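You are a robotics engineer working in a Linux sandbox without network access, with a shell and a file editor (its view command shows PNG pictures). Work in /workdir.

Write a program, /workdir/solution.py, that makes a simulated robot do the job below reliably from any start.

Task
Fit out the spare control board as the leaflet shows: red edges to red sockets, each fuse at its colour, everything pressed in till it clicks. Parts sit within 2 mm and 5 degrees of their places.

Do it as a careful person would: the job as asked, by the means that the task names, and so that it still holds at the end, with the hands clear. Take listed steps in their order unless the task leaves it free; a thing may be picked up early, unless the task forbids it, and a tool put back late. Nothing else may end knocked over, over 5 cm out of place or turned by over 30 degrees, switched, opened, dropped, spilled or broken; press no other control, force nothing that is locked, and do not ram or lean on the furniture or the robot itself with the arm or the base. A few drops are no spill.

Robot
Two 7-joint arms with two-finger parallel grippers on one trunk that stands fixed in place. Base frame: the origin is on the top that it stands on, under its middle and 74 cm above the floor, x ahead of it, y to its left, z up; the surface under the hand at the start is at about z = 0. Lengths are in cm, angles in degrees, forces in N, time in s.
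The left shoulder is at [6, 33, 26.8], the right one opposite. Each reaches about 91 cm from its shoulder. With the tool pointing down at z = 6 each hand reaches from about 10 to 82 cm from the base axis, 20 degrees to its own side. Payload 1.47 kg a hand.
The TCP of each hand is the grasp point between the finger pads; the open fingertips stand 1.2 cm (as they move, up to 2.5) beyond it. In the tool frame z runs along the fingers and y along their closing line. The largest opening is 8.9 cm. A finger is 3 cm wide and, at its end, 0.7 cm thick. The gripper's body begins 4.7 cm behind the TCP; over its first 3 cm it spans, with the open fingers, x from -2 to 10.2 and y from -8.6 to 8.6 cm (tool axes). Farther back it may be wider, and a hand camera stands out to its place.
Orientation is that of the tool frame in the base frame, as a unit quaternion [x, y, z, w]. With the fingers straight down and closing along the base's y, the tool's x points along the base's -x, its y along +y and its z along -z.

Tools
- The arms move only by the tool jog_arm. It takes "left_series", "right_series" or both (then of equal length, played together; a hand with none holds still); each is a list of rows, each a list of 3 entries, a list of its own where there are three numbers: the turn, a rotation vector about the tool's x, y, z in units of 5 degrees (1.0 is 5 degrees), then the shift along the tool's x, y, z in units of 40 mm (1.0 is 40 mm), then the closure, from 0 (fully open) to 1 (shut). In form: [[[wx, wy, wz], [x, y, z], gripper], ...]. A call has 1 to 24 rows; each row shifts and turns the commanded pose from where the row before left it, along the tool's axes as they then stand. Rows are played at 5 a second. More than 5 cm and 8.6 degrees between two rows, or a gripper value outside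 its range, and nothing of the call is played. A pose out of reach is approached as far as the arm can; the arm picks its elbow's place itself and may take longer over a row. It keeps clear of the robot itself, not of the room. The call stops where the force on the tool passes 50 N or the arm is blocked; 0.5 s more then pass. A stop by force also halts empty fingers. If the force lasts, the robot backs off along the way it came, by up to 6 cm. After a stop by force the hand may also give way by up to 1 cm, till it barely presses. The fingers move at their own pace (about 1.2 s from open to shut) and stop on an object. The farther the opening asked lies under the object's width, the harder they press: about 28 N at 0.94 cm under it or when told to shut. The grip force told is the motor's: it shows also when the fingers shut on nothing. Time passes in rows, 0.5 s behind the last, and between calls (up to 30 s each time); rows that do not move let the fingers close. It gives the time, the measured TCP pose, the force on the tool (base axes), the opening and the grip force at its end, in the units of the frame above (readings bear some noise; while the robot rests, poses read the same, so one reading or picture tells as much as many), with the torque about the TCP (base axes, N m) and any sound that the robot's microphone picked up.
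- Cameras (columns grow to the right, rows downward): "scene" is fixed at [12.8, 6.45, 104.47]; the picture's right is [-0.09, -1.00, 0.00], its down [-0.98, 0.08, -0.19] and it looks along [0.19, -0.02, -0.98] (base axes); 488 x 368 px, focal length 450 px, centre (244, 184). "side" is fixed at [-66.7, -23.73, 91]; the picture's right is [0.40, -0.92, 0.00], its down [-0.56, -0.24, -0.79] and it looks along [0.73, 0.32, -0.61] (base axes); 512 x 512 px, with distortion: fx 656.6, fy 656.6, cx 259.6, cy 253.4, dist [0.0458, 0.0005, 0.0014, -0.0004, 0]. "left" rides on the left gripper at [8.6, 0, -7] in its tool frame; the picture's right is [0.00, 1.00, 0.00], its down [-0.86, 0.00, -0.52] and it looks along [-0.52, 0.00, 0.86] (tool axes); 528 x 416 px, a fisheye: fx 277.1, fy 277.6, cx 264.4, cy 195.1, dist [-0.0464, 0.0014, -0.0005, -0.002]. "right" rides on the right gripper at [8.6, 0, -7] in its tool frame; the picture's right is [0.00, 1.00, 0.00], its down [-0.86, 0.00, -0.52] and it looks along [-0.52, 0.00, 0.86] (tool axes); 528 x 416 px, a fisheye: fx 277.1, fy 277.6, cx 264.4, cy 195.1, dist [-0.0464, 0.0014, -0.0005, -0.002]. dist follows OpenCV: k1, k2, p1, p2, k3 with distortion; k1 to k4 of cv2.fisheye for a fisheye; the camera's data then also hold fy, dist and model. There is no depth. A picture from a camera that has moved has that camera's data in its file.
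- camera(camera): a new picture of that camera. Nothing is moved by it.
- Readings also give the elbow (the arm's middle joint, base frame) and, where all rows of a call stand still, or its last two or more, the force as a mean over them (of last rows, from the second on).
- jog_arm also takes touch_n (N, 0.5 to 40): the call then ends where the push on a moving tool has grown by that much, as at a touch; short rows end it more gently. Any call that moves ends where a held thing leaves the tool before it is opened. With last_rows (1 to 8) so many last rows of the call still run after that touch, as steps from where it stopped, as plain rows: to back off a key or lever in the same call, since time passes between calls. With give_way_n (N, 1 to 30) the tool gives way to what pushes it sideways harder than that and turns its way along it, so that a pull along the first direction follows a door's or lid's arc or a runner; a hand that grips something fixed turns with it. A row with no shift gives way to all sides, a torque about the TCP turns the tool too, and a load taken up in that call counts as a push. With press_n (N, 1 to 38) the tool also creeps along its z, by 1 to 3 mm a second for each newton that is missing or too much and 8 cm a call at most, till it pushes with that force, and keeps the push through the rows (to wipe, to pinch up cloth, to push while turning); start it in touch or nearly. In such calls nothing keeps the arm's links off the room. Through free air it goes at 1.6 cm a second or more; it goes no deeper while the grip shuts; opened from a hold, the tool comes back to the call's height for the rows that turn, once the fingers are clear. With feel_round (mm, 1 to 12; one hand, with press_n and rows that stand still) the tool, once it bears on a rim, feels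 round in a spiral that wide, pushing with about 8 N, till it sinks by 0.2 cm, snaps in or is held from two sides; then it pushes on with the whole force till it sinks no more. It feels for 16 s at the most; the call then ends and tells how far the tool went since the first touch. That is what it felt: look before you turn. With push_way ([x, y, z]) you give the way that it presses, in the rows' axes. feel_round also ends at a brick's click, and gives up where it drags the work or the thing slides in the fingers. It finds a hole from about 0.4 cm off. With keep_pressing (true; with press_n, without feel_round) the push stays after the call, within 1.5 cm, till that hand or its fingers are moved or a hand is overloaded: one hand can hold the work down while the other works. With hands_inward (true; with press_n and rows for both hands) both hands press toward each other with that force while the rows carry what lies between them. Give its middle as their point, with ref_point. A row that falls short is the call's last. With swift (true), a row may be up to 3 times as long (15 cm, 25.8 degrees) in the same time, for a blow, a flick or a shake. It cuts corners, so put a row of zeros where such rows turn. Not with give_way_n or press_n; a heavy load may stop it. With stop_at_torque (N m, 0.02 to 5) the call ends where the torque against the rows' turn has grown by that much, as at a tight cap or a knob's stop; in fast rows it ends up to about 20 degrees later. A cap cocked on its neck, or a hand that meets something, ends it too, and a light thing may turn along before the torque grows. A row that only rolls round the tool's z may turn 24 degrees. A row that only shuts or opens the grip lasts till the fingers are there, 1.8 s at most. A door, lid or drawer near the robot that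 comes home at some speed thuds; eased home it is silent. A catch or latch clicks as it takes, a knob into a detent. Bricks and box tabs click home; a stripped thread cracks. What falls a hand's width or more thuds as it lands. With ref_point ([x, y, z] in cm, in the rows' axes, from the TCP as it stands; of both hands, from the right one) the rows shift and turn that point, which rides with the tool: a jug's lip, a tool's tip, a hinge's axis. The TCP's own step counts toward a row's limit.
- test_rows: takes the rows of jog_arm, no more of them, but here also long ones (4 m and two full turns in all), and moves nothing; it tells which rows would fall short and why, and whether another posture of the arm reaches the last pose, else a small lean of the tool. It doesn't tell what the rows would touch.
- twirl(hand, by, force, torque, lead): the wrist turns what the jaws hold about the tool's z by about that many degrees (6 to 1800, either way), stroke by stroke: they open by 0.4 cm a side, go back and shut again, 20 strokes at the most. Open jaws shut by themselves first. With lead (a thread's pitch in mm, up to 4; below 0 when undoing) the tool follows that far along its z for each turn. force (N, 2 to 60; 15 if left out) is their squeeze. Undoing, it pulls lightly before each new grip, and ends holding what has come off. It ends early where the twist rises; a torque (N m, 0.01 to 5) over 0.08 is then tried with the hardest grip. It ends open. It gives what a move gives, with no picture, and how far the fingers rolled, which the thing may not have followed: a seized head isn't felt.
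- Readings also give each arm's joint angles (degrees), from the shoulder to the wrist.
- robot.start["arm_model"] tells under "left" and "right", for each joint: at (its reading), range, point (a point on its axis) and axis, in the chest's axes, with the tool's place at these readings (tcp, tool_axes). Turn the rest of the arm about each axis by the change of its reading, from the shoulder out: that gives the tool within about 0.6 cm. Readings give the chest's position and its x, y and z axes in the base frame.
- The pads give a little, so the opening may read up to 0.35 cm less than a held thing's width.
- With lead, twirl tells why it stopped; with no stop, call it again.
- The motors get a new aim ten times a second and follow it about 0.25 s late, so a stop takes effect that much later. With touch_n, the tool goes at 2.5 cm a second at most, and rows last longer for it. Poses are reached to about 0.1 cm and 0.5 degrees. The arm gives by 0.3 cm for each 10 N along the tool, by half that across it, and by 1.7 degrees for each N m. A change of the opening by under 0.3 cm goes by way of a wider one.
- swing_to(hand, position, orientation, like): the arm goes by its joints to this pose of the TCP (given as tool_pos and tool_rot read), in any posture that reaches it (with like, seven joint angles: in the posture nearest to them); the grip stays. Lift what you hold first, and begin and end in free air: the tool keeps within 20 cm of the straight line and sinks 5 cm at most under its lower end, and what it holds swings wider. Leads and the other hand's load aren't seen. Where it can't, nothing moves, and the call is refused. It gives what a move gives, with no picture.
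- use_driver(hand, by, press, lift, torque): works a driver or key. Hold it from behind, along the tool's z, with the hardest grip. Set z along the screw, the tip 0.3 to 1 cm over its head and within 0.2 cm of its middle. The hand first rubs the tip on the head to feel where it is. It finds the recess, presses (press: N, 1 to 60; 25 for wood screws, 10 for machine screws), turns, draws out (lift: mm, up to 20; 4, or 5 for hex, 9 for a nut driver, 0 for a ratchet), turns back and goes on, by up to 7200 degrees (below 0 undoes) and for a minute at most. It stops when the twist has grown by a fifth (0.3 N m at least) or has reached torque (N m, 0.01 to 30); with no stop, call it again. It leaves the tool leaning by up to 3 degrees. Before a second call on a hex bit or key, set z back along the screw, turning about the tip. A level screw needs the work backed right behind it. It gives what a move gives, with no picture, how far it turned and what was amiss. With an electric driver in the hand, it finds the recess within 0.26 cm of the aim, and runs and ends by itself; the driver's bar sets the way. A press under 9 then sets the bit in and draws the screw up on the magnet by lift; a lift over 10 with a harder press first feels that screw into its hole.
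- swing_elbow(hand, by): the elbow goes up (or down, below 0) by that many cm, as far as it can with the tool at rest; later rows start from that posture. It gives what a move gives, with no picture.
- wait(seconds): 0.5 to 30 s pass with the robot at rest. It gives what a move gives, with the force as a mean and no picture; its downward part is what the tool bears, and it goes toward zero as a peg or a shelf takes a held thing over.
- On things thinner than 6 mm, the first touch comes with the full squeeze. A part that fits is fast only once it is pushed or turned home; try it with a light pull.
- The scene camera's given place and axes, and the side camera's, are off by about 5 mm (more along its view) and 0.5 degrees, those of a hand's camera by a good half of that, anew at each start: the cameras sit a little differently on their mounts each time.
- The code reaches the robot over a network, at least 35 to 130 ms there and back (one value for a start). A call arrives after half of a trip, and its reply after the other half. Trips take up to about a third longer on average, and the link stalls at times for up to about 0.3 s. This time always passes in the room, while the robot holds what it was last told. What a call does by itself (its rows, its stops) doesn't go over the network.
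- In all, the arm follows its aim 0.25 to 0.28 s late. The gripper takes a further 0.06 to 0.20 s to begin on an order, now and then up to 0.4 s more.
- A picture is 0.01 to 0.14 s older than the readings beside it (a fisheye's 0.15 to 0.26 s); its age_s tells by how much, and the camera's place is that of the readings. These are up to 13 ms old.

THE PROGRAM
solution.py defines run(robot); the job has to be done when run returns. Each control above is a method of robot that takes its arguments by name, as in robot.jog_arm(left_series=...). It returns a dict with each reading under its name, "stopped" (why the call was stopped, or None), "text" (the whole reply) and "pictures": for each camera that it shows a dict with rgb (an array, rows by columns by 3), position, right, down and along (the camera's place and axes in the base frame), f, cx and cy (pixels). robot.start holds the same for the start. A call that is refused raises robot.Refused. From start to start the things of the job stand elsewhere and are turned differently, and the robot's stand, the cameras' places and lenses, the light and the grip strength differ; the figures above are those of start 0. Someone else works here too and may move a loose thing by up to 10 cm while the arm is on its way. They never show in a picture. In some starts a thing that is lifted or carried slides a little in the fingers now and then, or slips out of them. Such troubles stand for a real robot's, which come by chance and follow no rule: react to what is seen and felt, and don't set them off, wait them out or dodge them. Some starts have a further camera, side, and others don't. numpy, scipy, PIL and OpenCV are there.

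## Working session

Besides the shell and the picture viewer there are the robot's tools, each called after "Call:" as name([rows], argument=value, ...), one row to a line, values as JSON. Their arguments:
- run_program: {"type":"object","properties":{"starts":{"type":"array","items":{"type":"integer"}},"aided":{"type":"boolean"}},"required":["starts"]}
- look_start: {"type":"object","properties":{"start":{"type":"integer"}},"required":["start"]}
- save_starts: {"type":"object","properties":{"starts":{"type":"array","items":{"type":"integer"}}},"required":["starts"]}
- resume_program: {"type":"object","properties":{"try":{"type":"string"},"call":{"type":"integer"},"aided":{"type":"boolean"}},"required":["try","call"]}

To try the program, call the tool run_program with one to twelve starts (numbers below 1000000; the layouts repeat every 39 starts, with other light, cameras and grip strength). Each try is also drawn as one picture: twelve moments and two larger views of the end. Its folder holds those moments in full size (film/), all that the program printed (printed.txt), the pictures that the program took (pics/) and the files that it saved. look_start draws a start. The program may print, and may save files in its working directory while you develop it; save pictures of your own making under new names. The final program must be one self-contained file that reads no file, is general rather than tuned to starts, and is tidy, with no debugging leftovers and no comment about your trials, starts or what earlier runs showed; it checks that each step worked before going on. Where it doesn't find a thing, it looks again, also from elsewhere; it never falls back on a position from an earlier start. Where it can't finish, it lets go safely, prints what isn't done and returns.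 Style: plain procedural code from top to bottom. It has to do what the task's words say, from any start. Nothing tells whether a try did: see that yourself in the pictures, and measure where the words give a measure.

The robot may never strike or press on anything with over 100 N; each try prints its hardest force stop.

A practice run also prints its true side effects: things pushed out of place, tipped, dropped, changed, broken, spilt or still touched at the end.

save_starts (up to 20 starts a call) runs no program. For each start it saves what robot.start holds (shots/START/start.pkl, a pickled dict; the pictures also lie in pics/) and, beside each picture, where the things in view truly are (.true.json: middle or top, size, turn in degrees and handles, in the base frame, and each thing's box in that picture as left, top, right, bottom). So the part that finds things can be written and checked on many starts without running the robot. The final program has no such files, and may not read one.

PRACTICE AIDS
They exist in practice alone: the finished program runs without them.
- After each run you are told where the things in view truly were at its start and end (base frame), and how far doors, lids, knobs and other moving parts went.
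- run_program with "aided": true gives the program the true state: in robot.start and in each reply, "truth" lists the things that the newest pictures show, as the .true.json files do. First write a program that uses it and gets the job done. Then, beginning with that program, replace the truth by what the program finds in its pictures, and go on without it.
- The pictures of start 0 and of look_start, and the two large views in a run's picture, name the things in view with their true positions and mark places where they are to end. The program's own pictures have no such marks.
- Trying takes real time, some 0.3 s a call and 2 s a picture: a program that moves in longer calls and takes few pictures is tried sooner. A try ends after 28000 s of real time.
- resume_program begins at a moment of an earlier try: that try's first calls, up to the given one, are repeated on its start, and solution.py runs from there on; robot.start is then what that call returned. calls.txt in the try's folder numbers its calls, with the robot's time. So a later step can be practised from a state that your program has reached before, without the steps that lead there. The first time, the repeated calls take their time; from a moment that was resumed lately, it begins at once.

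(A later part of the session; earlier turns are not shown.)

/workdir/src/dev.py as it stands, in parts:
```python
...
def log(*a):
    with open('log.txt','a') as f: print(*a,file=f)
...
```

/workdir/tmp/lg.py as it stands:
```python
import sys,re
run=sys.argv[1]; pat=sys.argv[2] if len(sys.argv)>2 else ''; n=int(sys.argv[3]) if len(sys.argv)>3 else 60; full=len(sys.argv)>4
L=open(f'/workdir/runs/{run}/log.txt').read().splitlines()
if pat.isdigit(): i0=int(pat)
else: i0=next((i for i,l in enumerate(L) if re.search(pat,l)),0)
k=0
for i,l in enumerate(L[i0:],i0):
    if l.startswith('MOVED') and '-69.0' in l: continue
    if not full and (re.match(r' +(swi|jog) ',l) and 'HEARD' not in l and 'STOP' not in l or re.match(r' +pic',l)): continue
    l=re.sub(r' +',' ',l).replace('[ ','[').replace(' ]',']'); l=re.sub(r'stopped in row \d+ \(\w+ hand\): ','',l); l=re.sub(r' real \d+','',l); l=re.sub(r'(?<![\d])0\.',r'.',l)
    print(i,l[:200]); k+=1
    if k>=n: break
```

```bash
cd /workdir && cat src/finding.py; tail -5 runs/029_start23/log.txt; cat runs/029_start23/printed.txt
```

```text
# ---------------------------------------------------------------- looking round

# For each manner of looking, what the tool's tilts cost.
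TILT_COSTS = {"above": {-31: 0, -15: 0.7, 0: 2}, "close": {15: 0, 0: 0.4, 28: 0.8, -20: 1.2},
              "board": {0: 0, 15: 1, -15: 1}}


def sight_cost(cameras, target):
    """Low for camera places from which nothing known stands before the target."""
    ways = cameras - target
    lengths = np.linalg.norm(ways, axis=1)[:, None, None]
    points = target + ways[:, None] / lengths * (2.5 + (lengths - 2.5) * np.linspace(0, 1, 14)[:, None] ** 1.5)
    tall = np.minimum(box_distance(points, state["walls"]).min(1), ball_gap(points, np.zeros(14), stand_balls()))
    return 8 * (tall < 0.3) + 1.5 * (box_distance(points, state["low boxes"]).min(1) < 0)


def view_of(target, distance, manner, earlier=(), hands=HANDS, spread=45):
    """A picture of the target, from a side that the earlier views have not had; None if no hand gets near."""
    off_axis = np.radians({"above": 31, "close": 22, "board": 15}[manner])
    azimuths = np.arange(0, 360, 30) + state["random"].uniform(0, 30)
    turns = [turn("z", azimuth) @ POINT_DOWN @ turn("y", -tilt) for tilt in TILT_COSTS[manner] for azimuth in azimuths]
    lens = state["camera_in_tool"]["left"][:3, 3]
    for reach in (distance, distance + 8, distance + 18):
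        local = lens + reach * np.array([-np.sin(off_axis), 0, np.cos(off_axis)])
        poses = np.array([frame(rot, target - rot @ local) for rot in turns])
        cameras = poses[:, :3, :3] @ lens + poses[:, :3, 3]
        penalties = np.repeat(list(TILT_COSTS[manner].values()), len(azimuths)) + sight_cost(cameras, target)
        for view in earlier:
            alike = np.clip((cameras - target) @ unit(view["camera"][:3, 3] - target) / reach, -1, 1)
            penalties += np.maximum(0, spread - np.degrees(np.arccos(alike))) / 3
        options = []
        for hand in sorted(hands, key=lambda hand: hand != state["active"]):
            if not options or options[0][0] > 4.5:
                found = find_postures(hand, poses, [[0, 0, 0.8, 2.6]], state["parking"][other_hand(hand)], 1.2, 7)
                for T, (postures, costs), penalty in zip(poses, found, penalties):
                    way = np.abs((postures - joints_of(hand)) * [1, 1, 1, 1, 0.7, 0.7, 0.4]).max(1) / 60
                    totals = 0.6 * costs + way + penalty + 1.0 * (hand != state["active"])
                    if len(totals) and penalty < 8:
                        options.append((totals.min(), hand, T, postures[np.argsort(totals)]))
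                options.sort(key=lambda option: option[0])
        for _, hand, T, postures in options[:3]:
            take_up(hand)
            if state["closure"][hand] < 1:
                set_gap(hand, 0)
            if travel(hand, T, postures):
                return look(hand)
    return None


def note_room(views):
    """Finds the leaflet anew, and lists it with the walls that stand round the bench."""
    board, leaflet = state["board"], find_leaflet(views)
    state["leaflet"] = leaflet
    state["walls"] = [(board @ frame(None, [0, 92, 0]), np.array([300, 50, 300])),
                      (board @ frame(None, [-111, 0, 0]), np.array([50, 300, 300])),
                      (board @ frame(None, [95, 32, 13]), np.array([28, 12, 14])),
                      (leaflet @ PANEL @ frame(None, [0, 16.2, -0.2]), np.array([21, 16.3, 0.5])),
                      (leaflet @ frame(None, [0, 5, 6.7]), np.array([21, 5, 6.6]))]


def first_look():
    """Finds the board and the leaflet, with the hands high and their cameras turned this way and that."""
    views = [make_view(name, picture) for name, picture in state["readings"]["pictures"].items()]
    for hand in HANDS:
        state["closure"][hand] = 1.0
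    wrist = frame(None, [0, 0, -17])
    high = {hand: shifted(T, max(0, 30 - T[2, 3]) * UP) for hand, T in state["tool"].items()}
    for pitch, roll in ((35, 0), (10, 25), (10, -25), (-20, 0)):
        for hand in HANDS:
            jog(hand, high[hand] @ wrist @ frame(turn("x", roll) @ turn("y", pitch)) @ inverse(wrist), step=3)
            views.append(look(hand))
        state["board"] = find_board(views)
        if state["board"] is not None:
            note_room(views)
            return views
    return None


def board_views(hand):
    """Close pictures of the board from three sides, each of which improves what is known of the camera's mount."""
    views = []
    for _ in range(3):
        view = view_of(apply(state["board"], [0, 0, 1.5]), 15, "board", views, [hand], 30)
        if view is not None:
            sight_board(view, [(ROUGH, 5), (MEDIUM, 4), (FINE, 5)])
            calibrate()
            views.append(view)
    return views


def recalibrate(close, views):
    """Fits the board anew in its close views, now that the mounts are nearly known; the fingertips help."""
    for hand in HANDS:
        sight_fingertips(hand, views)
    for _ in range(3):
        state["sightings"] = {hand: [] for hand in HANDS}
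        for view in close:
            sight_board(view, [(MEDIUM, 3), (FINE, 6)])
        calibrate()
    trace("calibrated", state["fingertips"], state["mount"])


def survey(views, first_time=False):
    """Looks over the whole bench, finds the holders and maps what else lies there."""
    close = []
    for hand, places in zip(HANDS, ([(-27, -12), (-27, 10), (0, 10)], [(0, -14), (27, -12), (27, 10)])):
        if first_time:
            close += board_views(hand)
        views += filter(None, [view_of(apply(state["board"], [x, y, 0]), 30, "above") for x, y in places])
    views = [view for view in views if view["name"] in HANDS] + close
    if first_time:
        recalibrate(close, views)
        for view in views:
            view["camera"] = view["nominal"] @ state["mount"][view["name"]]
        note_room(views)
    state["holders"], state["tried"] = find_holders(views), []
    clear_map()
    update_map(views)
    note_obstacles()


def glance(at):
    """Maps the surroundings of a place anew."""
    update_map(list(filter(None, [view_of(at * [1, 1, 0], 30, "above")])))
    note_obstacles()


def settled(kind, T):
    """The pose levelled, where it is nearly so, and set on what it lies on."""
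    model, rises = MODELS[kind], np.arange(-0.34, 0.35, 0.02)
    middle = apply(T, middle_of(model))
    rot = T[:3, :3] @ tilting(unit(T[2, :3] * (np.abs(T[2, :3]) > 0.075)), T[2, :3])
    levelled = frame(rot, middle - rot @ middle_of(model))
    ground = solids_near([BENCH] + scenery(state["parts"]), middle, radius_of(kind) + 4)
    gaps = separation([shifted(levelled, rise * UP) for rise in rises], model, ground)
    lowest = (gaps.min(1, initial=9) > -0.015).argmax()
    sure = lowest > 0 and (gaps[lowest - 1].argmin() == 0 or abs(rises[lowest]) < 0.15)
    return shifted(levelled, sure * rises[lowest] * UP)


def refit(part, views, spread):
    """Fits a part that lies still to new views, and tells whether it is there."""
    kind, T, screens = part["kind"], part["pose"], scenery([part])
    for levels in ([(ROUGH, 3), (MEDIUM, 3)], [(FINE, 4)]):
        T = settled(kind, T)
        anchor = (T, 30 * firmness_of([spread, spread, 0.04], [2, 2, 40 * spread]))
        T = fit(MODELS[kind], T, views, levels, anchor, screens)[0]
    verdict = judge(kind, T, views, screens)
    trace("refit", part, (T, verdict))
    distance, angle = apart(T, part["pose"])
    likely = verdict["fine"] > 0.15 and verdict["hue"] > 0.75 and verdict["lead"] > 0.1
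    there = verdict["good"] or (likely and distance < 0.15 and angle < 3)
    if there:
        part["pose"] = T
    return there


def loose_parts():
    return [part for part in state["parts"] if not part["seated"]]


def forget(part):
    state["parts"] = [other for other in state["parts"] if other is not part]


def lose(part, at):
    """Notes that a part is not where it was thought to be, and where to look for it first."""
    forget(part)
    state["hints"].append(np.array(at))
    state["tried"] = [place for place in state["tried"] if np.linalg.norm(place - at) > 15]


def still_wanted(kind):
    return COUNTS[kind] - sum(part["kind"] == kind and part["seated"] for part in state["parts"])


def identify(views, near):
    """The part that best explains the strange thing near this point, or None."""
    steps = np.arange(-2, 2.1, 0.1)
    points = grid(near[0] + steps, near[1] + steps, near[2:])[:, :, 0]
    areas = np.mean([[sampled(view, layer * view["judged"], points).sum() / 100 for layer in cv2.split(view["strange"])]
                     for view in views], 0)
    best, most = None, 0
    for kind in KEY_COLOURS:
        own, known = hue_layer(areas, kind), sum(part["kind"] == kind for part in state["parts"])
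        wanted = still_wanted(kind) and (known < COUNTS[kind] or own > 0.3 * areas[0])
        coloured = own > 0.25 * min(1.0, 0.3 * areas[0]) + 0.4 * areas[1:].max()
        plain = (kind in DRIVERS or kind == "radio module") and areas[1:].max() < 0.35 * areas[0]
        if wanted and (coloured or plain) and areas[0] > 0.5 * min(radius_of(kind), 3) ** 2:
            T = recognise(views, near, kind)
            verdict = judge(kind, T, views, scenery())
            trace("identify", (kind, near, areas), (T, verdict))
            part = {"kind": kind, "pose": T, "seated": False}
            apart_from_known = all(np.linalg.norm(centre_of(part) - centre_of(other)) > 1 for other in state["parts"])
            in_the_open = not len(solids_near(scenery(), centre_of(part), 0.01)[0])
            clear = verdict["good"] and verdict["fine"] > 0.35 and verdict["hue"] > 0.35
            if clear and apart_from_known and in_the_open and verdict["gain"] > max(most, 60 * radius_of(kind) ** 2):
                best, most = part, verdict["gain"]
    return best


def close_views(at, size):
    """Pictures from two sides of a thing of this radius."""
    views = []
    for _ in range(2):
        views += filter(None, [view_of(at, 13 + 1.6 * size, "close", views)])
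    return views


def inspect(at, size):
    """Looks closely at a place, and brings what is known of the things there up to date."""
    state["tried"].append(at)
    views = close_views(at, size)
    if len(views) < 2:
        return
    for holder in state["holders"]:
        if np.abs(apply(inverse(holder["pose"]), at)[:2] / (11, 8)).max() < 1:
            T, share = fit_flat(MODELS[holder["kind"]], holder["pose"], views, scenery([holder]))
            holder["pose"] = T if share > 0.15 else holder["pose"]
    for part in loose_parts():
        if np.linalg.norm((centre_of(part) - at)[:2]) < 4 and not refit(part, views, 0.2):
            forget(part)
    update_map(views)
    done = []
    for _ in range(4):
        peaks = [peak for peak in map_peaks(state["map"]["layers"][..., 0], 0.5, 0.15)[0]
                 if np.linalg.norm((peak - at)[:2]) < 3.5 + size
                 and all(np.linalg.norm(peak - other) > 1.5 for other in done)]
        if not peaks:
            break
        peak = min(peaks, key=lambda peak: np.linalg.norm(peak - at))
        part = identify(views, peak)
        if part is None or np.linalg.norm(centre_of(part) - peak) < radius_of(part["kind"]):
            done.append(peak)
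        if part is not None:
            same = [other for other in loose_parts() if other["kind"] == part["kind"]]
            if len(same) >= still_wanted(part["kind"]):
                forget(same[0])
            state["parts"].append(part)
            refit(part, views, 0.1)
            update_map(views)
    for part in loose_parts():
        part["inspected"] = part.get("inspected") or np.linalg.norm((centre_of(part) - at)[:2]) < 1 + 1.2 * size
    note_obstacles()


def likeliest_place(kind):
    """Where on the map a part of this kind most likely lies, and how likely."""
    layers, sigma = state["map"]["layers"], 0.45 * radius_of(kind)
    own = hue_layer(layers, kind)
    layer = own + (0.6 * layers[..., 0] - 0.5 * layers[..., 1:].max(-1) if kind == "radio module"
                   else 0.1 * layers[..., 0])
    places, heights = map_peaks(layer, sigma, 0.02)
    for place in state["tried"]:
        heights = heights * np.where(np.linalg.norm((places - place)[:, :2], axis=1) < 2.5, 0.15, 1)
    return (places[heights.argmax()], heights.max()) if len(places) else (None, 0)


def least_seen_place():
    chart = state["map"]
    local = apply(inverse(state["board"]), chart["points"])
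    unseen = chart["inside"] * np.exp(-chart["weight"] / 0.15) * (np.abs(local[..., :2]) < (44, 26)).all(-1)
    unseen = blur(unseen, 3 / CELL) * state["random"].uniform(0.5, 1, unseen.shape)
    return chart["points"].reshape(-1, 3)[unseen.argmax()]


def check_board():
    """Inspects whatever unknown thing lies on the board."""
    for _ in range(3):
        peaks = [peak for peak in map_peaks(state["map"]["layers"][..., 0], 0.5, 0.4)[0]
                 if (np.abs(apply(inverse(state["board"]), peak)[:2]) < (10, 7)).all()
                 and all(np.linalg.norm((peak - place)[:2]) > 1.5 for place in state["tried"])]
        if peaks:
            inspect(peaks[0], 1.5)


def find_part(kind):
    """A loose part of this kind, seen from close by; None if it is nowhere to be found."""
    while state["hints"]:
        glance(state["hints"].pop())
        check_board()
    for attempt in range(1, 30):
        known = [part for part in loose_parts() if part["kind"] == kind]
        part = min(known, key=lambda part: apart(part["pose"], state["board"])[0], default=None)
        place, likelihood = likeliest_place(kind)
        if part is not None and part.get("inspected"):
            return part
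        if part is not None:
            part["inspected"] = True
            inspect(centre_of(part), radius_of(kind))
        elif attempt % 10 == 0:
            survey([])
        elif place is None or (likelihood < 0.1 and attempt % 2):
            glance(least_seen_place())
        else:
            inspect(place, radius_of(kind))
    return None


  pic 153 left
     swi l t 1117.5 [ 4.22 -8.22 21.15] lean 23 gap 0.02 F [0.4, -0.6, -0.7] dq 1   real 2331
     swi l t 1119.5 [-10.89  -9.88  22.98] lean 15 gap 0.02 F [-0.7, 0.9, -0.8] dq 1   real 2333
     swi l t 1121.4 [-24.24 -20.65  25.05] lean 7 gap 0.02 F [-0.6, 0.5, 0.3] dq 0   real 2336
     swi l t 1123.4 [-30.77 -38.82  27.39] lean 0 gap 0.02 F [0.5, -0.1, 0.3] dq 0   real 2338
Not fitted: radio module, host module, fan bridge
```

```bash
cd /workdir && cat src/parts.py
```

```text
# ---------------------------------------------------------------- finding and recognising the parts

KEY_COLOURS = {"axis driver": "blue", "extruder driver": "gold", "red fuse": "red", "blue fuse": "sky",
               "yellow fuse": "yellow", "terminal block": "green", "radio module": "red", "host module": "purple",
               "fan bridge": "orange"}
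HUES = sorted(set(KEY_COLOURS.values()))
CELL = 0.4
LEAFLET_PANEL = make_model([("paper", -21.3, 21.3, -0.3, 33, -0.6, 0.1)])


def radius_of(kind):
    return np.linalg.norm(np.subtract(*MODELS[kind]["bounds"])) / 2


def centre_of(part):
    return apply(part["pose"], middle_of(MODELS[part["kind"]]))


def scenery(without=()):
    """(model, pose) of the board, the holders and the parts that are known and not in a hand."""
    things = [thing for thing in state["holders"] + state["parts"] if not any(thing is other for other in without)]
    return [(MODELS["board"], state["board"])] + [(MODELS[thing["kind"]], thing["pose"]) for thing in things]


def study(view):
    """Marks in the view what neither the bench nor a known thing explains: in all, then by hue.

    Also notes which pixels can be judged, and how the view would look without the strange things.
    """
    height, width = view["usable"].shape
    albedo, depth = np.tile(np.float32(TABLE_COLOUR), (height, width, 1)), np.full((height, width), FAR)
    large = np.zeros((height, width), np.uint8)
    for model, T in scenery():
        window = window_round(view, apply(T, bounding_corners(model)), 12)
        if window is not None:
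            area = np.s_[window[1]:window[3], window[0]:window[2]]
            reach, number = cast(model, T, view, window, 1)[:2]
            nearer = reach < depth[area]
            large[area] |= nearer & (model is MODELS["fan bridge"] or model is MODELS["host module"])
            depth[area][nearer] = reach[nearer]
            albedo[area][nearer] = model["colours"][model["material"][number[nearer]]]
    on_thing = (depth < FAR)[..., None]
    vivid = 1.22 * tint_of(albedo) + on_thing * GREY_TINT
    dull = np.where(on_thing, GREY_TINT, 0.95 * BENCH_TINT)
    kernel = cv2.getStructuringElement(cv2.MORPH_ELLIPSE, (2 * int(2.5 + 25 / view["camera"][2, 3]) + 1,) * 2)
    excess = np.zeros((height, width), np.float32)
    for angle in np.arange(12) * np.pi / 6:
        way = np.float32([np.cos(angle), np.sin(angle)])
        excess = np.maximum(excess, view["tint"] @ way - cv2.dilate(np.maximum(vivid @ way, dull @ way), kernel))
    allowed = 0.12 + 0.15 * (np.linalg.norm(vivid - dull, axis=-1) > 0.3)
    strange = np.clip((excess - allowed) / 0.15, 0, 1).astype(np.float32)
    strange *= 1 - cv2.dilate(large, np.ones((3, 3), np.uint8))
    colour = view["tint"] - GREY_TINT
    strength = np.linalg.norm(colour, axis=-1) + 1e-6
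    layers = [strange]
    for hue in HUES:
        match = colour @ np.float32(unit(tint_of(np.array(COLOURS[hue])))) / strength
        layers.append(strange * np.clip((match - 0.88) / 0.07, 0, 1) * np.clip((strength - 0.3) / 0.3, 0, 1))
    panel = cast(LEAFLET_PANEL, state["leaflet"] @ PANEL, view, (0, 0, width, height), 0.5)[1] >= 0
    panel = cv2.resize(cv2.dilate(panel.astype(np.uint8), np.ones((3, 3), np.uint8)), (width, height))
    view["strange"], view["judged"] = np.dstack(layers), open_view(view) * (1 - panel)
    plain = (1 - strange) * view["judged"] + 1e-4
    light, dark = (cv2.blur(image.sum(2) * plain, (81, 81)) for image in (view["rgb"], albedo))
    shade = np.clip(view["rgb"].sum(2) / albedo.sum(2) * dark / light, 0.6, 1.15)
    view["ground"] = albedo * (light / dark * (shade + strange * (1 - shade)))[..., None]


def support_height(points):
    """Height of the bench, a holder's plate or the board under these points."""
    height = np.zeros(points.shape[:-1])
    plates = [(holder["pose"], (8.5, 5.5), PLATE_TOP) for holder in state["holders"]]
    for T, half, top in plates + [(state["board"], (10, 6.6), PLATE_TOP), (state["board"], (8.2, 5.2), PCB_TOP)]:
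        height[(np.abs(apply(inverse(T), points)[..., :2]) < half).all(-1)] = top
    return height


def clear_map():
    """Starts a new map of the bench, in the board's axes, of the things that are not yet recognised."""
    points = apply(state["board"], grid(np.arange(-56, 54, CELL), np.arange(-35, 39, CELL), [0.0])[:, :, 0])
    local = apply(inverse(state["leaflet"]), points)
    inside = (np.abs(local[..., 0]) > 24) | (local[..., 1] < -10)
    for centre in [np.zeros(3)] + [state["arms"][hand]["points"][0] for hand in HANDS]:
        inside &= np.linalg.norm((points - centre)[..., :2], axis=-1) > 6.6
    points[..., 2] = support_height(points) + 0.7
    state["map"] = {"points": points, "inside": inside, "weight": np.zeros(inside.shape),
                    "layers": np.zeros(inside.shape + (1 + len(HUES),), np.float32)}


def update_map(views):
    chart = state["map"]
    total, weights = 0, 0
    for view in views:
        study(view)
        toward = view["camera"][:3, 3] - chart["points"]
        distance = np.linalg.norm(toward, axis=-1)
        steepness = toward[..., 2] / distance
        weight = sampled(view, view["judged"], chart["points"]) * steepness ** 3 * (30 / distance) ** 2
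        weight *= chart["inside"] * (steepness > 0.42)
        seen = np.dstack([sampled(view, layer, chart["points"]) for layer in cv2.split(view["strange"])])
        total, weights = total + seen * weight[..., None], weights + weight
    kept = np.where(weights > 0, 0.4 * np.minimum(chart["weight"], 1.0), chart["weight"])
    chart["layers"] = np.float32((total + chart["layers"] * kept[..., None]) / (weights + kept + 1e-9)[..., None])
    chart["weight"] = weights + kept


def map_peaks(layer, sigma, least):
    """Points (n, 3) and heights of the layer's peaks, after smoothing by sigma (cm); highest first."""
    smooth = blur(np.ascontiguousarray(layer), sigma / CELL)
    size = 2 * int(1 + 1.5 * sigma / CELL) + 1
    peaks = (smooth >= cv2.dilate(smooth, np.ones((size, size), np.uint8))) & (smooth > least)
    order = np.argsort(-smooth[peaks])
    return state["map"]["points"][peaks][order], smooth[peaks][order]


def hue_layer(layers, kind):
    return layers[..., 1 + HUES.index(KEY_COLOURS[kind])]


def strange_middle(views, kind, near):
    """The point near this one round which all the views show most of something of this kind."""
    size = radius_of(kind)
    step = size / 6
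    steps = np.arange(-12, 13) * step
    points = grid(near[0] + steps, near[1] + steps, np.arange(0, 5.5, step))
    flat, filled = points.reshape(len(steps), -1, 3), 1.0
    for view in views:
        unlike = np.clip(np.abs(view["rgb"] - view["ground"]).sum(2) / view["ground"].sum(2) * 4 - 0.5, 0, 1)
        image = 0.7 * np.maximum(view["strange"][..., 0], unlike) + 0.3 * hue_layer(view["strange"], kind)
        image = np.where(view["judged"] > 0, image, 0.3)
        filled = np.minimum(filled, sampled(view, image, flat))
    filled = gaussian_filter(filled.reshape(points.shape[:3]), 2.8, mode="constant")
    filled *= np.exp(-((points - near)[..., :2] ** 2).sum(-1) / (2 * (1.3 * size) ** 2))
    return points.reshape(-1, 3)[filled.argmax()]


def tilting(way, onto):
    """The shortest turn that takes one direction onto another."""
    axis = np.cross(way, onto)
    angle = np.degrees(np.arctan2(np.linalg.norm(axis), np.dot(way, onto)))
    return turn(axis if np.linalg.norm(axis) > 1e-6 else "y", angle)


def trial_turns():
    """Orientations that cover all the ways a part may lie, up to a half turn about its own upright."""
    ups = [(0, 0, 1), (0, 0, -1), (1, 0, 0), (0, 1, 0), (1, 0, 1),
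           (0, 1, 1), (1, 0, -1), (0, 1, -1), (1, 1, 0), (1, -1, 0)]
    return [turn("z", yaw) @ tilting(unit(up), UP) for up in ups for yaw in range(0, 360 if any(up[:2]) else 180, 36)]


def share_of(results):
    """How much of the contrast, where the model lies, the model explains."""
    return sum(r["gain"] for r in results) / (sum(r["contrast"] for r in results) + 1e-9)


def seen_tint(model, results, material):
    """Mean tint of the pixels where the model has this material, and how many they are."""
    if material not in model["names"] or not results:
        return np.zeros(2), 0
    *total, area = sum(r["tints"][model["names"].index(material)] for r in results)
    return np.array(total) / (area + 1e-9) - GREY_TINT, area


def hue_agreement(kind, results):
    """From 0 to 1, how well the part shows its key colour; near 0.5 where little of that is in view."""
    seen, area = seen_tint(MODELS[kind], results, KEY_COLOURS[kind])
    expected = tint_of(np.array(COLOURS[KEY_COLOURS[kind]]))
    along = seen @ unit(expected)
    agreement = (along - np.linalg.norm(seen - along * unit(expected))) / (0.25 * np.linalg.norm(expected))
    doubt = 0.1 * sum(r["tints"][:, 2].sum() for r in results) + 1
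    return (np.clip(agreement, 0, 1) * area + doubt / 2) / (area + doubt)


def redness(kind, results):
    """From 0 to 1, how red the part is where its red edge should be."""
    seen, area = seen_tint(MODELS[kind], results, "red")
    return (np.clip(seen @ unit(tint_of(np.array(COLOURS["red"]))), 0, 1) * area + 4) / (area + 10)


def total_cost(kind, T, patches, level):
    model = MODELS[kind]
    results = [compare(model, T, patch, level, False) for patch in patches]
    if not all(results):
        return np.inf
    corners = apply(T, model["centres"][:, None] + (2 * SIGNS - 1) * model["halves"][:, None])
    sunk = 2 * max(0, (support_height(corners) - corners[..., 2]).max() - 0.3)
    odd = 0.3 * (1 - hue_agreement(kind, results)) + 0.6 * (level in (MEDIUM, FINE)) * (1 - redness(kind, results))
    return sum(r["cost"] for r in results) * (1 + sunk + odd)


HALF_TURN = frame(turn("z", 180))


def recognise(views, near, kind):
    """The pose in which a part of this kind best fits the strange thing near this point."""
    model, middle, reach = MODELS[kind], strange_middle(views, kind, near), 0.9 * radius_of(kind)
    room = make_model([("black", *[-reach, reach] * 3)])
    patches = make_patches(views, room, frame(None, middle), 4, scenery())
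    for patch in patches:
        left, top, right, bottom = patch["window"]
        patch["ground"] = patch["view"]["ground"][top:bottom, left:right]
    first = COARSE if reach > 2.5 else ROUGH
    trials = [frame(rot, middle - rot @ middle_of(model)) for rot in trial_turns()]
    stages = (first, 0, 45), (first, 2, 16), (first, 5, 6), (ROUGH, 3, 3), (MEDIUM, 4, 3), (FINE, 4, 1)
    for level, rounds, keep in stages:
        if level == MEDIUM:
            trials += [T @ HALF_TURN for T in trials]
        trials = [refine(model, T, patches, [(level, rounds)])[0] for T in trials]
        costs = [total_cost(kind, T, patches, level) for T in trials]
        ranked, trials = [trials[i] for i in np.argsort(costs)], []
        trace("ranked", level, (ranked, np.sort(costs)))
        for T in ranked:
            if len(trials) < keep and all(apart(T, other)[1] > 10 for other in trials):
                trials.append(T)
    return trials[0]


def judge(kind, T, views, screens):
    """How well a part in this pose explains the views; lead tells how much redder its red edge is than the other."""
    model = MODELS[kind]
    patches = make_patches(views, model, T, 8, screens)
    medium, own, turned = ([r for r in (compare(model, pose, patch, level, False) for patch in patches) if r]
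                           for pose, level in ((T, MEDIUM), (T, FINE), (T @ HALF_TURN, FINE)))
    verdict = {"share": share_of(medium), "fine": share_of(own), "hue": hue_agreement(kind, own),
               "gain": sum(r["gain"] for r in medium), "lead": redness(kind, own) - redness(kind, turned)}
    alike = (verdict["share"] > 0.5 and verdict["fine"] > 0.2) or (verdict["fine"] > 0.45 and verdict["hue"] > 0.7)
    verdict["good"] = alike and verdict["lead"] > -0.1 and verdict["hue"] > 0.25
    return verdict
```

```bash
cd /workdir && python tmp/lg.py 029_start15 424 18 f | cut -c1-170; echo; python tmp/lg.py 029_start31 355 16 f | cut -c1-170; echo;  python tmp/lg.py 029_start29 611 22 f | cut -c1-170; echo;  python tmp/lg.py 029_start8 100 22 f | cut -c1-170; diff <(sed -n '/^def push_in/,/^def set_down/p' src_ctx9/job.py) <(sed -n '/^def push_in/,/^def set_down/p' src/job.py)
```

```text
424  swi l t 569.4 [14.78 -.04 10.27] lean 33 gap 1.89 F [.5, -.2, -.3] dq 4
425  swi l t 571.2 [6.15 -3.17 10.5] lean 28 gap 1.89 F [.0, .4, -.2] dq 1
426  jog l t 573.0 [6.25 -2.99 7.94] lean 28 gap 1.89 F [-.8, -.9, .2]
427  pic 71 left
428  held change [.01 -. .01 -.1 .02 .06] slid .00 sh .79 fi .72 hue .95 lead .00 g 173 GOOD was [err -3,-1,6 tilt 0/0] now [err -2,-2,4 tilt 0/0]
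429  over seat: tool off [.08 .07 2.9 .01 .21 -.08] board seen [.04 .02 -.01 . -.01 -.03]
430  jog l t 575.9 [6.17 -3.11 6.12] lean 28 gap 1.89 F [.3, -.1, -.5]
431  pic 72 left
432  held change [.01 -.01 .01 -.1 .11 .05] slid .00 sh .85 fi .77 hue .95 lead .00 g 180 GOOD was [err 1,4,-3 tilt 0/0] now [err 2,3,-5 tilt 0/0]
433  over seat: tool off [-.01 -.03 1.02 -.26 -.19 .02] board seen [. -. -.02 -.01 -.05 -.03]
434  jog l t 578.0 [6.21 -3.09 5.92] lean 28 gap 1.89 F [-.2, .6, .1]
435  at grasp tool off [.03 .01 .86 .13 .1 .1]
436  jog l t 579.7 [6.25 -3.08 5.58] lean 28 gap 1.89 F [.5, -.6, 1.5] STOP touch
437  pushed tool off [.07 .02 .52 -.01 .1 .1]
438  jog l t 582.0 [6.22 -3.1 5.18] lean 28 gap 1.89 F [.7, -1.0, -4.5] STOP touch HEARD snap
439  pushed tool off [.04 -. .12 .35 .02 -.04]
440  jog l t 583.0 [6.22 -3.11 5.29] lean 28 gap 2.31 F [-.1, -.3, -.9]
441  jog l t 585.6 [6.11 -3.07 10.3] lean 28 gap 2.31 F [-.4, .1, -.1]

355  held change [. -.01 .02 .1 4.44 -.03] slid .00 sh .51 fi .39 hue .95 lead .00 g 28 GOOD was [err -10,8,-5 tilt 0/1] now [err -3,7,-8 tilt 5/1]
356  over seat: tool off [. .02 1.11 .05 .26 .01] board seen [.03 . -.01 -.09 -.01 -.]
357  jog r t 488.4 [6.3 -.79 6.31] lean 0 gap .52 F [.6, -.9, -.7]
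358  at grasp tool off [.01 -.02 .79 .12 -.17 .04]
359  jog r t 490.4 [6.26 -.83 5.97] lean 0 gap .52 F [-.9, -.2, .4] STOP touch
360  pushed tool off [-.03 -.06 .45 .12 -.01 .04]
361  jog r t 493.0 [6.19 -.81 5.58] lean 0 gap .52 F [1.0, 2.0, -3.4] STOP touch HEARD snap
362  pushed tool off [-.1 -.04 .06 .2 -.09 .04]
363  jog r t 494.3 [6.17 -.8 5.7] lean 0 gap 1.01 F [.6, 1.4, -.2]
364  jog r t 497.0 [6.13 -.82 10.8] lean 0 gap 1.01 F [.5, -.8, .4]
365  pic 64 right
366 SEATED? red fuse [6.14 -.71 2.65] up [.06 .01 1.] [err 6,11,-16 tilt 4/1] sh .73 fi .37 hue .95 lead .00 g 93 GOOD
367  off seat .11 -.00 3.5
368  jog r t 499.1 [6.15 -.79 10.77] lean 0 gap .02 F [.2, .5, -.6]
369  swi r t 500.9 [3.82 -11.56 7.89] lean 15 gap .02 F [-.1, -.3, .6] dq 0
370  pic 65 right

611  jog r t 741.5 [-3.96 -2.52 8.26] lean 0 gap 3.41 F [-1.0, -.7, -1.1]
612  pic 100 right
613  held change [.02 -.03 -.02 -.37 -.35 -.] slid .00 sh .54 fi .55 hue .86 lead .61 g 187 GOOD was [err 13,-4,4 tilt 0/0] now [err 9,-1,6 tilt 1/0]
614  over seat: tool off [-.02 .05 2.68 -.26 -.56 -.28] board seen [.04 -.03 .01 .05 .03 -.]
615  jog r t 744.5 [-3.92 -2.52 6.71] lean 1 gap 3.41 F [-.2, .5, .4]
616  pic 101 right
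617  held change [.01 -. -.02 .02 -.13 .08] slid .00 sh .56 fi .56 hue .86 lead .65 g 223 GOOD was [err 8,-1,0 tilt 0/1] now [err 8,0,2 tilt 0/1]
618  over seat: tool off [. .04 1.14 .08 .02 .12] board seen [.05 -.02 .01 .07 .05 .01]
619  jog r t 746.8 [-3.92 -2.63 6.26] lean 1 gap 3.41 F [.6, .3, -.5]
620  jog r t 747.5 [-3.83 -2.52 6.37] lean 1 gap 3.41 F [.2, -.7, -.5]
621  at grasp tool off [-.01 .04 .79 -.07 .11 .1]
622  jog r t 749.6 [-3.92 -2.55 6.07] lean 1 gap 3.41 F [-.1, 1.6, 1.2] STOP touch
623  pushed tool off [-.1 .01 .49 .16 .34 .1]
624  jog r t 752.2 [-3.93 -2.56 5.98] lean 1 gap 3.41 F [-.7, .7, .5] STOP touch
625  pushed tool off [-.11 . .4 .16 .11 -.13]
626  jog r t 769.4 [-3.84 -2.67 5.85] lean 3 gap 3.41 F [6.1, 6.1, 7.9]
627  pushed tool off [-.02 -.11 .27 1.07 1.37 -.47]
628  jog r t 771.9 [-3.89 -2.66 5.53] lean 2 gap 3.41 F [1.0, .0, 19.4] HEARD snap
629  pushed tool off [-.07 -.1 -.05 .73 1.26 .34]
630  jog r t 773.3 [-3.89 -2.66 5.52] lean 2 gap 3.79 F [.9, .2, .2]
631  jog r t 775.9 [-3.21 -3.09 8.98] lean 1 gap 3.79 F [-.5, .0, .2]
632  pic 102 right

100  pic 23 left
101  held change [.01 -.01 .01 -.17 -.11 .01] slid .00 sh .78 fi .66 hue .94 lead .04 g 75 GOOD was [err 4,-4,-4 tilt 0/1] now [err 3,-3,-4 tilt 0/1]
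102  over seat: tool off [.07 .01 2.87 -.13 -.46 -.18] board seen [-.02 -. -. .04 -.01 .04]
103  jog l t 181.8 [-5.75 2.69 6.76] lean 5 gap 1.08 F [.8, -.7, .3]
104  pic 24 left
105  held change [. -.01 . -.04 -.09 -.05] slid .00 sh .76 fi .64 hue .94 lead .10 g 56 GOOD was [err 4,2,3 tilt 0/0] now [err 3,2,3 tilt 0/0]
106  over seat: tool off [-.02 .04 1.03 -.3 .02 .32] board seen [.01 -.01 .01 .04 .02 .04]
107  jog l t 184.0 [-5.74 2.66 6.5] lean 5 gap 1.08 F [.8, .2, .6]
108  jog l t 184.8 [-5.62 2.61 6.49] lean 5 gap 1.08 F [1.0, -.1, -.2]
109  at grasp tool off [.04 -.05 .71 .28 .08 -.16]
110  jog l t 186.6 [-5.62 2.69 6.3] lean 5 gap 1.08 F [-.3, -1.0, 1.3] STOP touch
111  pushed tool off [.04 .03 .52 -.18 -.49 -.14]
112  jog l t 188.3 [-5.6 2.72 6.3] lean 5 gap 1.08 F [-.5, .7, 2.1] STOP touch
113  pushed tool off [.06 .06 .52 -.18 -.49 -.14]
114  jog l t 191.4 [-5.57 2.72 5.79] lean 5 gap 1.13 F [.4, -.8, .2] STOP it sank and bears again, or is held from two sides HEARD snap
115  pushed tool off [.09 .07 .01 -.29 -.61 -.25]
116  jog l t 192.6 [-5.57 2.71 5.78] lean 5 gap 1.61 F [.6, .5, -1.6]
117  jog l t 195.2 [-5.7 2.8 10.87] lean 5 gap 1.61 F [.4, .5, -.9]
118  pic 25 left
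119 SEATED? axis driver [-5.51 2.52 2.89] up [.04 -.02 1.] [err 3,1,-11 tilt 2/0] sh .83 fi .67 hue .93 lead .84 g 178 GOOD
120  off seat .20 .00 2.5
121  jog l t 197.4 [-5.68 2.78 10.85] lean 5 gap .0 F [-1.3, -.2, -.8]
2,3c2,3
<     """Lowers the pins into the socket and presses; where they bear on its rim, they feel for the holes."""
<     above = shifted(goal, (entry + 0.15) * UP)
---
>     """Lowers the pins into the socket and presses slowly; where they bear on its rim, they feel for the holes."""
>     above, home = shifted(goal, (entry + 0.15) * UP), shifted(goal, -0.7 * UP)
12c12,14
<     pressing = {"rest": 5, "press_n": force, "push_way": (-state["tool"][hand][2, :3]).tolist()}
---
>     if not state["clicked"] and height_over(hand, goal) < entry - 0.03:
>         creep(hand, home, step=0.1, touch_n=force - 4)
>         trace("pushed", hand, goal)
14c16
<         jog(hand, feel_round=spiral, **pressing)
---
>         jog(hand, rest=5, press_n=force, push_way=(-state["tool"][hand][2, :3]).tolist(), feel_round=spiral)
17c19
<         jog(hand, **pressing)
---
>         creep(hand, shifted(state["tool"][hand], -height_over(hand, home) * UP), step=0.1, touch_n=force)
32a35
>     at_first = part["in_hand"]
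37c40
<         if goal is None or height_over(hand, goal) > entry + 0.9:
---
>         if goal is None or height_over(hand, goal) > entry + 0.9 or apart(part["in_hand"], at_first)[1] > 15:
43c46
<         if state["clicked"] and not beside:
---
>         if state["clicked"] and not beside and height_over(hand, goal) < 0.55:
```

```bash
cd /workdir; sed -n '/^def push_in/,/^def pull_out/p' tmp/final_a.py
```

```text
def push_in(hand, goal, entry, force, spiral):
    """Lowers the pins into the socket and presses; where they bear on its rim, they feel for the holes."""
    above = shifted(goal, (entry + 0.15) * UP)
    for _ in range(3):
        creep(hand, above)
        if np.linalg.norm(difference(state["tool"][hand], above)[:2]) < 0.07:
            break
    state["clicked"] = False
    creep(hand, shifted(goal, -0.1 * UP), step=0.1, touch_n=5)
    pressing = {"rest": 5, "press_n": force, "push_way": (-state["tool"][hand][2, :3]).tolist()}
    if not state["clicked"] and height_over(hand, goal) > 0.2:
        jog(hand, feel_round=spiral, **pressing)
    if not state["clicked"] and height_over(hand, goal) < entry - 0.2:
        jog(hand, **pressing)


def pull_out(hand, goal, height):
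```

```bash
cd /workdir && cat > tmp/ins.py <<'EOF'
import sys,re,glob,numpy as np
P=np.array([(x,2.5,2.9) for x in (-5.7,-3.6,-1.5,.6,2.7)]+[(6.2,y,2.655) for y in(-.8,-2.4,-4)]+[(6.3,2.7,2.695),(1.7,-2.6,2.51),(-3.9,-2.6,2.85),(-1.5,2.5,3.57)])
def load(runs):
  out=[]
  for run in runs:
    for d in sorted(glob.glob('/workdir/runs/'+run+'_start*'),key=lambda d:int(d.split('start')[1])):
        R=[]; seq=[]; L=open(d+'/log.txt').read().splitlines(); 
        for n,l in enumerate(L):
            if l.startswith('PLAN'): seq=[]; plan=l
            if 'over seat' in l: seq=[]; 
            if ('pushed tool' in l or 'at grasp' in l):
                v=[float(x) for x in l.split('[')[1].split(']')[0].split()]; p=L[n-1]
                g=re.search(r'gap ([\d.]+) F \[(.*?)\]',p)
                seq.append(dict(v=v,snap='snap' in p,stop='STOP' in p,sank='sank' in p or 'felt' in p,gap=float(g[1]) if g else 0,F=[float(x) for x in g[2].split(',')] if g else 0,lean=int(re.search(r'lean (\d+)',p)[1]) if g else 0))
            m=re.match(r'SEATED\? (\w+) \w+ \[(.*?)\] up \[(.*?)\].*err (-?\d+),(-?\d+),(-?\d+) tilt (\d+)/(\d+)',l)
            if m and seq:
                e=np.array(m[2].split(),float); t=e-np.array([m[4],m[5],m[6]],float)/100
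                i=11 if m[1]=='fan' else np.linalg.norm(P[:11]-t,axis=1).argmin()
                R.append(dict(run=d.split('/')[-1],line=n,kind=m[1],i=i,true=t-P[i],seen=e-P[i],tilt=int(m[8]),seen_tilt=int(m[7]),up=np.array(m[3].split(),float),seq=seq)); seq=[]
        if R:
            off=np.median([r['true'] for r in R if r['i'] in(0,1,2,3,4,8,9,10)],0)
            for r in R: r['true']=r['true']-off
        out+=R
  return out
def show(r): print(r['run'],r['line'],r['kind'][:4],'true',np.round(100*r['true']).astype(int),r['tilt'],'seen',np.round(100*r['seen']).astype(int),r['seen_tilt'],'ln',r['seq'][0]['lean'],' '.join('%d,%d,%d%s'%(*np.round(100*np.array(s['v'][:3])),'!'*s['snap']+'~'*s['sank']) for s in r['seq']))
if __name__=='__main__':
    for r in load(sys.argv[2:]):
        if re.search(sys.argv[1],r['kind']): show(r)
EOF
python tmp/ins.py 'red|blue|yell' 028 029
```

```text
028_start1 383 red true [ 0 -3 -6] 1 seen [-9 -1  1] 3 ln 0 4,0,74 -1,2,60 -6,-2,12!~
028_start3 469 red true [-2 -4  4] 2 seen [ 1 -1  0] 6 ln 6 0,-2,82 -7,-5,50 -11,-5,9!~
028_start3 555 blue true [-2 -4  4] 1 seen [-4  5  0] 2 ln 1 2,-6,84 -14,4,52 -19,1,3!~
028_start3 636 yell true [-3 -4 -5] 0 seen [ -2 -11   0] 2 ln 5 -4,0,75 -1,1,43 -8,0,-13!~
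028_start4 374 red true [-1 -5 -3] 1 seen [-6 -5  1] 1 ln 1 -1,7,86 0,-2,47 -6,-2,-11!~
028_start4 465 blue true [-9 -8 -4] 0 seen [-16   5   0] 3 ln 0 -2,-3,88 -4,-1,42 1,-5,-15!~
028_start4 540 yell true [-9 -4 -4] 0 seen [-12   5   0] 1 ln 0 1,-3,79 -5,-5,44 0,-6,-11!~
028_start6 430 red true [-7  3 -5] 0 seen [-17  -1   0] 2 ln 0 3,0,82 -5,-5,48 -5,-5,-3!~
028_start6 527 blue true [ 0  0 -4] 1 seen [-4 -4  1] 0 ln 4 -5,3,76 -1,2,46 -8,0,-4!~
028_start6 640 yell true [-8 -7  4] 6 seen [  -1 -159    0] 0 ln 26 -2,-10,86 -2,-6,72!
028_start8 405 red true [-1 -2 -6] 0 seen [-6 -4  0] 4 ln 0 -7,-1,77 2,1,51 5,0,1!~
028_start8 556 blue true [-2 -2 -6] 0 seen [-7  2  0] 3 ln 4 -2,-2,75 4,4,46 9,2,0!~
028_start8 667 yell true [ 8 -2  6] 1 seen [6 2 1] 4 ln 1 -3,-6,76 -1,2,43 -3,1,1!~
028_start9 399 red true [ 0  2 -4] 1 seen [-5  2  1] 0 ln 0 -1,4,80 -2,2,64 6,8,11!~
028_start9 472 blue true [ 2  2 -5] 1 seen [-4  0  0] 5 ln 1 1,2,83 4,3,61 1,10,7!~
028_start9 707 yell true [-8  2  4] 1 seen [-4  0  0] 4 ln 5 -3,-2,77 2,6,41 -5,9,-7!~
028_start13 377 red true [-7  3 -5] 1 seen [-14  -2   0] 6 ln 0 -5,5,91 -6,-4,34 -11,-11,-15!~
028_start13 469 blue true [-6 -7 -6] 1 seen [-8  0  0] 4 ln 5 7,0,75 -7,2,43 -8,-7,-7!~
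028_start13 543 yell true [-7 -2 -5] 2 seen [-6 -1  1] 1 ln 5 -3,4,85 4,2,50 10,8,-8!~
028_start16 387 red true [12  3 -4] 1 seen [-5  0  0] 7 ln 0 5,1,85 2,4,52 4,7,0!~
028_start16 459 blue true [-8  3 -5] 1 seen [-14  -2   0] 6 ln 0 3,9,77 -8,-1,42 -7,4,-12!~
028_start16 498 yell true [13  4 -4] 1 seen [ 9 10  2] 3 ln 33 -1,-4,85 -5,-7,49 7,-5,-6!~
028_start17 400 red true [-9  3  4] 1 seen [-10   5   0] 4 ln 0 2,-2,80 -2,-1,48 -5,-1,2!~
028_start17 467 blue true [-1  0 -5] 1 seen [-11   4   0] 3 ln 0 -3,1,80 -11,4,47 -3,9,-12!~
028_start17 530 yell true [-9 -3 -6] 2 seen [-7 -5  0] 4 ln 4 -6,-2,70 -8,-4,51 -7,-7,-5!~
028_start18 365 red true [-9  2 -6] 1 seen [-12  -2   0] 4 ln 0 0,4,79 4,3,61 -2,2,8!~
028_start18 435 blue true [ 3  2 -5] 1 seen [-1  2  1] 1 ln 0 -8,0,79 -4,0,39 1,3,-13!~
028_start18 526 yell true [ 2  2 -6] 1 seen [4 3 0] 2 ln 0 0,6,79 5,4,54 12,13,7!~
028_start24 410 red true [ 9 -2 -5] 0 seen [ 7 -6  0] 1 ln 0 -1,3,89 -4,-3,44 -3,-6,-10!~
028_start24 483 blue true [ 9 -1 -5] 1 seen [-1  4  0] 4 ln 1 2,-2,89 -3,-7,57 -11,-1,-1!~
028_start24 550 yell true [-1 -1 -4] 0 seen [ 0 -7  1] 2 ln 1 -6,2,84 -1,0,51 -8,-6,0!~
028_start25 481 red true [-7  2 -6] 0 seen [-8  4  0] 3 ln 0 3,-3,85 1,-4,47 -8,-6,-2!~
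028_start25 562 blue true [ 0 -2 -6] 2 seen [ 5 -5  0] 2 ln 6 -3,-1,77 -3,1,49 -1,10,-4!~
028_start25 660 yell true [-8 -4 -6] 1 seen [-13   3   0] 3 ln 5 -3,1,80 -2,-1,53 6,-1,-6!~
029_start1 344 red true [-8  3 -5] 0 seen [-14   3   0] 3 ln 1 -1,0,76 -4,4,41 -12,2,22 -16,3,-9!~
029_start1 498 blue true [-8 -7 -5] 1 seen [-5 -4  1] 1 ln 5 -1,-4,78 -10,-1,46 -12,-3,13 -16,-1,-3!
029_start1 563 yell true [ 6 -2 -5] 1 seen [-1 -1  1] 2 ln 5 1,-1,74 -4,-1,54 -8,10,2!
029_start6 414 red true [-7  3 -6] 1 seen [-14   4   0] 3 ln 0 -2,2,77 -8,4,40 -5,4,23 -5,3,-16!~
029_start6 483 blue true [-7 -7 -6] 0 seen [-12   0   0] 3 ln 0 5,-3,84 -2,-2,44 -6,-5,25 -3,-2,-7!~
029_start6 581 yell true [-8 -2 -6] 0 seen [-13  -1   0] 5 ln 5 2,4,81 -3,-1,48 -1,-2,46 2,-1,-9!~
029_start8 372 red true [10 -2 -6] 1 seen [ 9 -4  0] 1 ln 0 -1,5,74 2,5,45 5,3,19 7,7,-2!
029_start8 478 blue true [ 9 -2 -6] 1 seen [-2  5  0] 3 ln 3 -2,-6,74 0,4,45 6,5,15 11,3,-6!
029_start8 601 yell true [ 9 -3 -6] 1 seen [ 8 -6  0] 1 ln 6 -1,0,76 1,4,50 1,6,15 0,6,-3!
029_start15 443 red true [10  0 16] 0 seen [ 6 16  2] 1 ln 28 3,1,86 7,2,52 4,0,12!
029_start15 516 blue true [10  1 16] 1 seen [0 3 1] 1 ln 0 -4,5,86 9,7,46 10,5,13!
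029_start15 588 yell true [10  1 -5] 1 seen [4 6 0] 3 ln 5 -3,2,81 0,2,59 1,2,30 2,8,7!~
029_start20 370 red true [11  4 -6] 1 seen [8 6 0] 2 ln 5 -2,-5,78 0,-1,52 10,5,-1!
029_start20 484 blue true [13  4 -6] 2 seen [11 -4  0] 6 ln 15 2,3,82 1,6,58 6,8,27 7,10,6!~
029_start20 545 yell true [-7  3 -6] 0 seen [-11   7   0] 2 ln 6 0,-1,80 -2,1,43 -7,4,20 -10,1,-13!~
029_start22 448 red true [-8  3 -6] 0 seen [-12  -5   0] 2 ln 1 4,-2,87 -3,-3,38 -12,0,19 -14,-1,-8!
029_start22 516 blue true [-10  -7  -6] 1 seen [-7 -2  0] 1 ln 6 1,6,73 -5,2,46 -13,1,25 -12,-9,-5!~
029_start22 576 yell true [-9 -3 -4] 2 seen [-7 -1  1] 1 ln 5 -3,5,81 -2,4,59 0,10,25 1,15,2!~
029_start23 380 red true [-7  5 -4] 1 seen [-3  6  1] 1 ln 0 1,3,80 1,4,60 4,4,22 5,11,7!~
029_start23 452 blue true [ 0  1 16] 1 seen [-9  2  1] 1 ln 5 -4,-4,83 1,-8,57 1,2,22!
029_start23 518 yell true [-7 -1 -5] 2 seen [-13   0   0] 3 ln 5 6,-3,81 -1,-10,45 1,-9,41 4,-7,-10!~
029_start25 694 red true [ 8 -1 -6] 1 seen [0 1 0] 4 ln 0 -5,4,84 4,0,48 4,0,19 7,1,-1!
029_start25 759 blue true [-14  -4  15] 1 seen [-4  1  0] 4 ln 4 1,1,77 4,1,46 6,1,8!
029_start25 838 yell true [-8 -6 -4] 1 seen [-2 -8  1] 0 ln 5 -6,0,80 -4,-2,58 3,12,4!
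029_start27 379 red true [-9  1 -4] 1 seen [-9 -4  0] 6 ln 1 -2,5,74 -4,-3,38 -4,-3,24 -4,-7,-11!~
029_start27 470 blue true [-17  -2   4] 1 seen [-11  -4  -1] 7 ln 5 1,-3,87 -2,-3,60 -14,-11,5!
029_start27 551 yell true [-11  -4  -4] 0 seen [-13  -6   0] 6 ln 0 -2,1,74 -3,-4,48 -4,-4,25 -5,-11,-5!~
029_start29 366 red true [ 9 -3 -6] 1 seen [ 7 -2  0] 2 ln 0 -3,4,85 -2,-2,49 -3,2,30 -4,1,-5!~
029_start29 462 blue true [-11  -2  -4] 2 seen [-12   5   0] 2 ln 0 0,3,73 -3,3,41 -12,3,18 -16,3,-6!
029_start29 501 yell true [-1 -2 -4] 1 seen [ 5 12  2] 3 ln 46 4,2,87 -2,6,40 -3,6,22 12,-3,-16!~
029_start31 366 red true [-11  -1  15] 1 seen [-6  9  0] 4 ln 0 1,-2,79 -3,-6,45 -10,-4,6!
029_start31 430 blue true [ 9 -2 16] 1 seen [ 0 -3  1] 1 ln 2 0,-3,79 3,2,46 6,3,8!
029_start31 539 yell true [ 8 -1 -6] 2 seen [5 3 0] 2 ln 1 0,2,81 5,-1,44 1,5,15 -1,7,-14!
029_start32 386 red true [-12  -1  -6] 2 seen [-13  -2   0] 6 ln 0 -3,6,87 -3,-2,57 -6,-4,39 -2,-11,5!~
029_start32 460 blue true [-11   5  -6] 1 seen [-11  -3   0] 3 ln 1 -2,1,83 -10,-5,44 -6,-5,40 -1,-3,-16!~
029_start32 532 yell true [-4  1 -6] 2 seen [-4  7  1] 4 ln 26 1,13,91 -1,5,51 -5,5,28 -7,-8,-5!~
```

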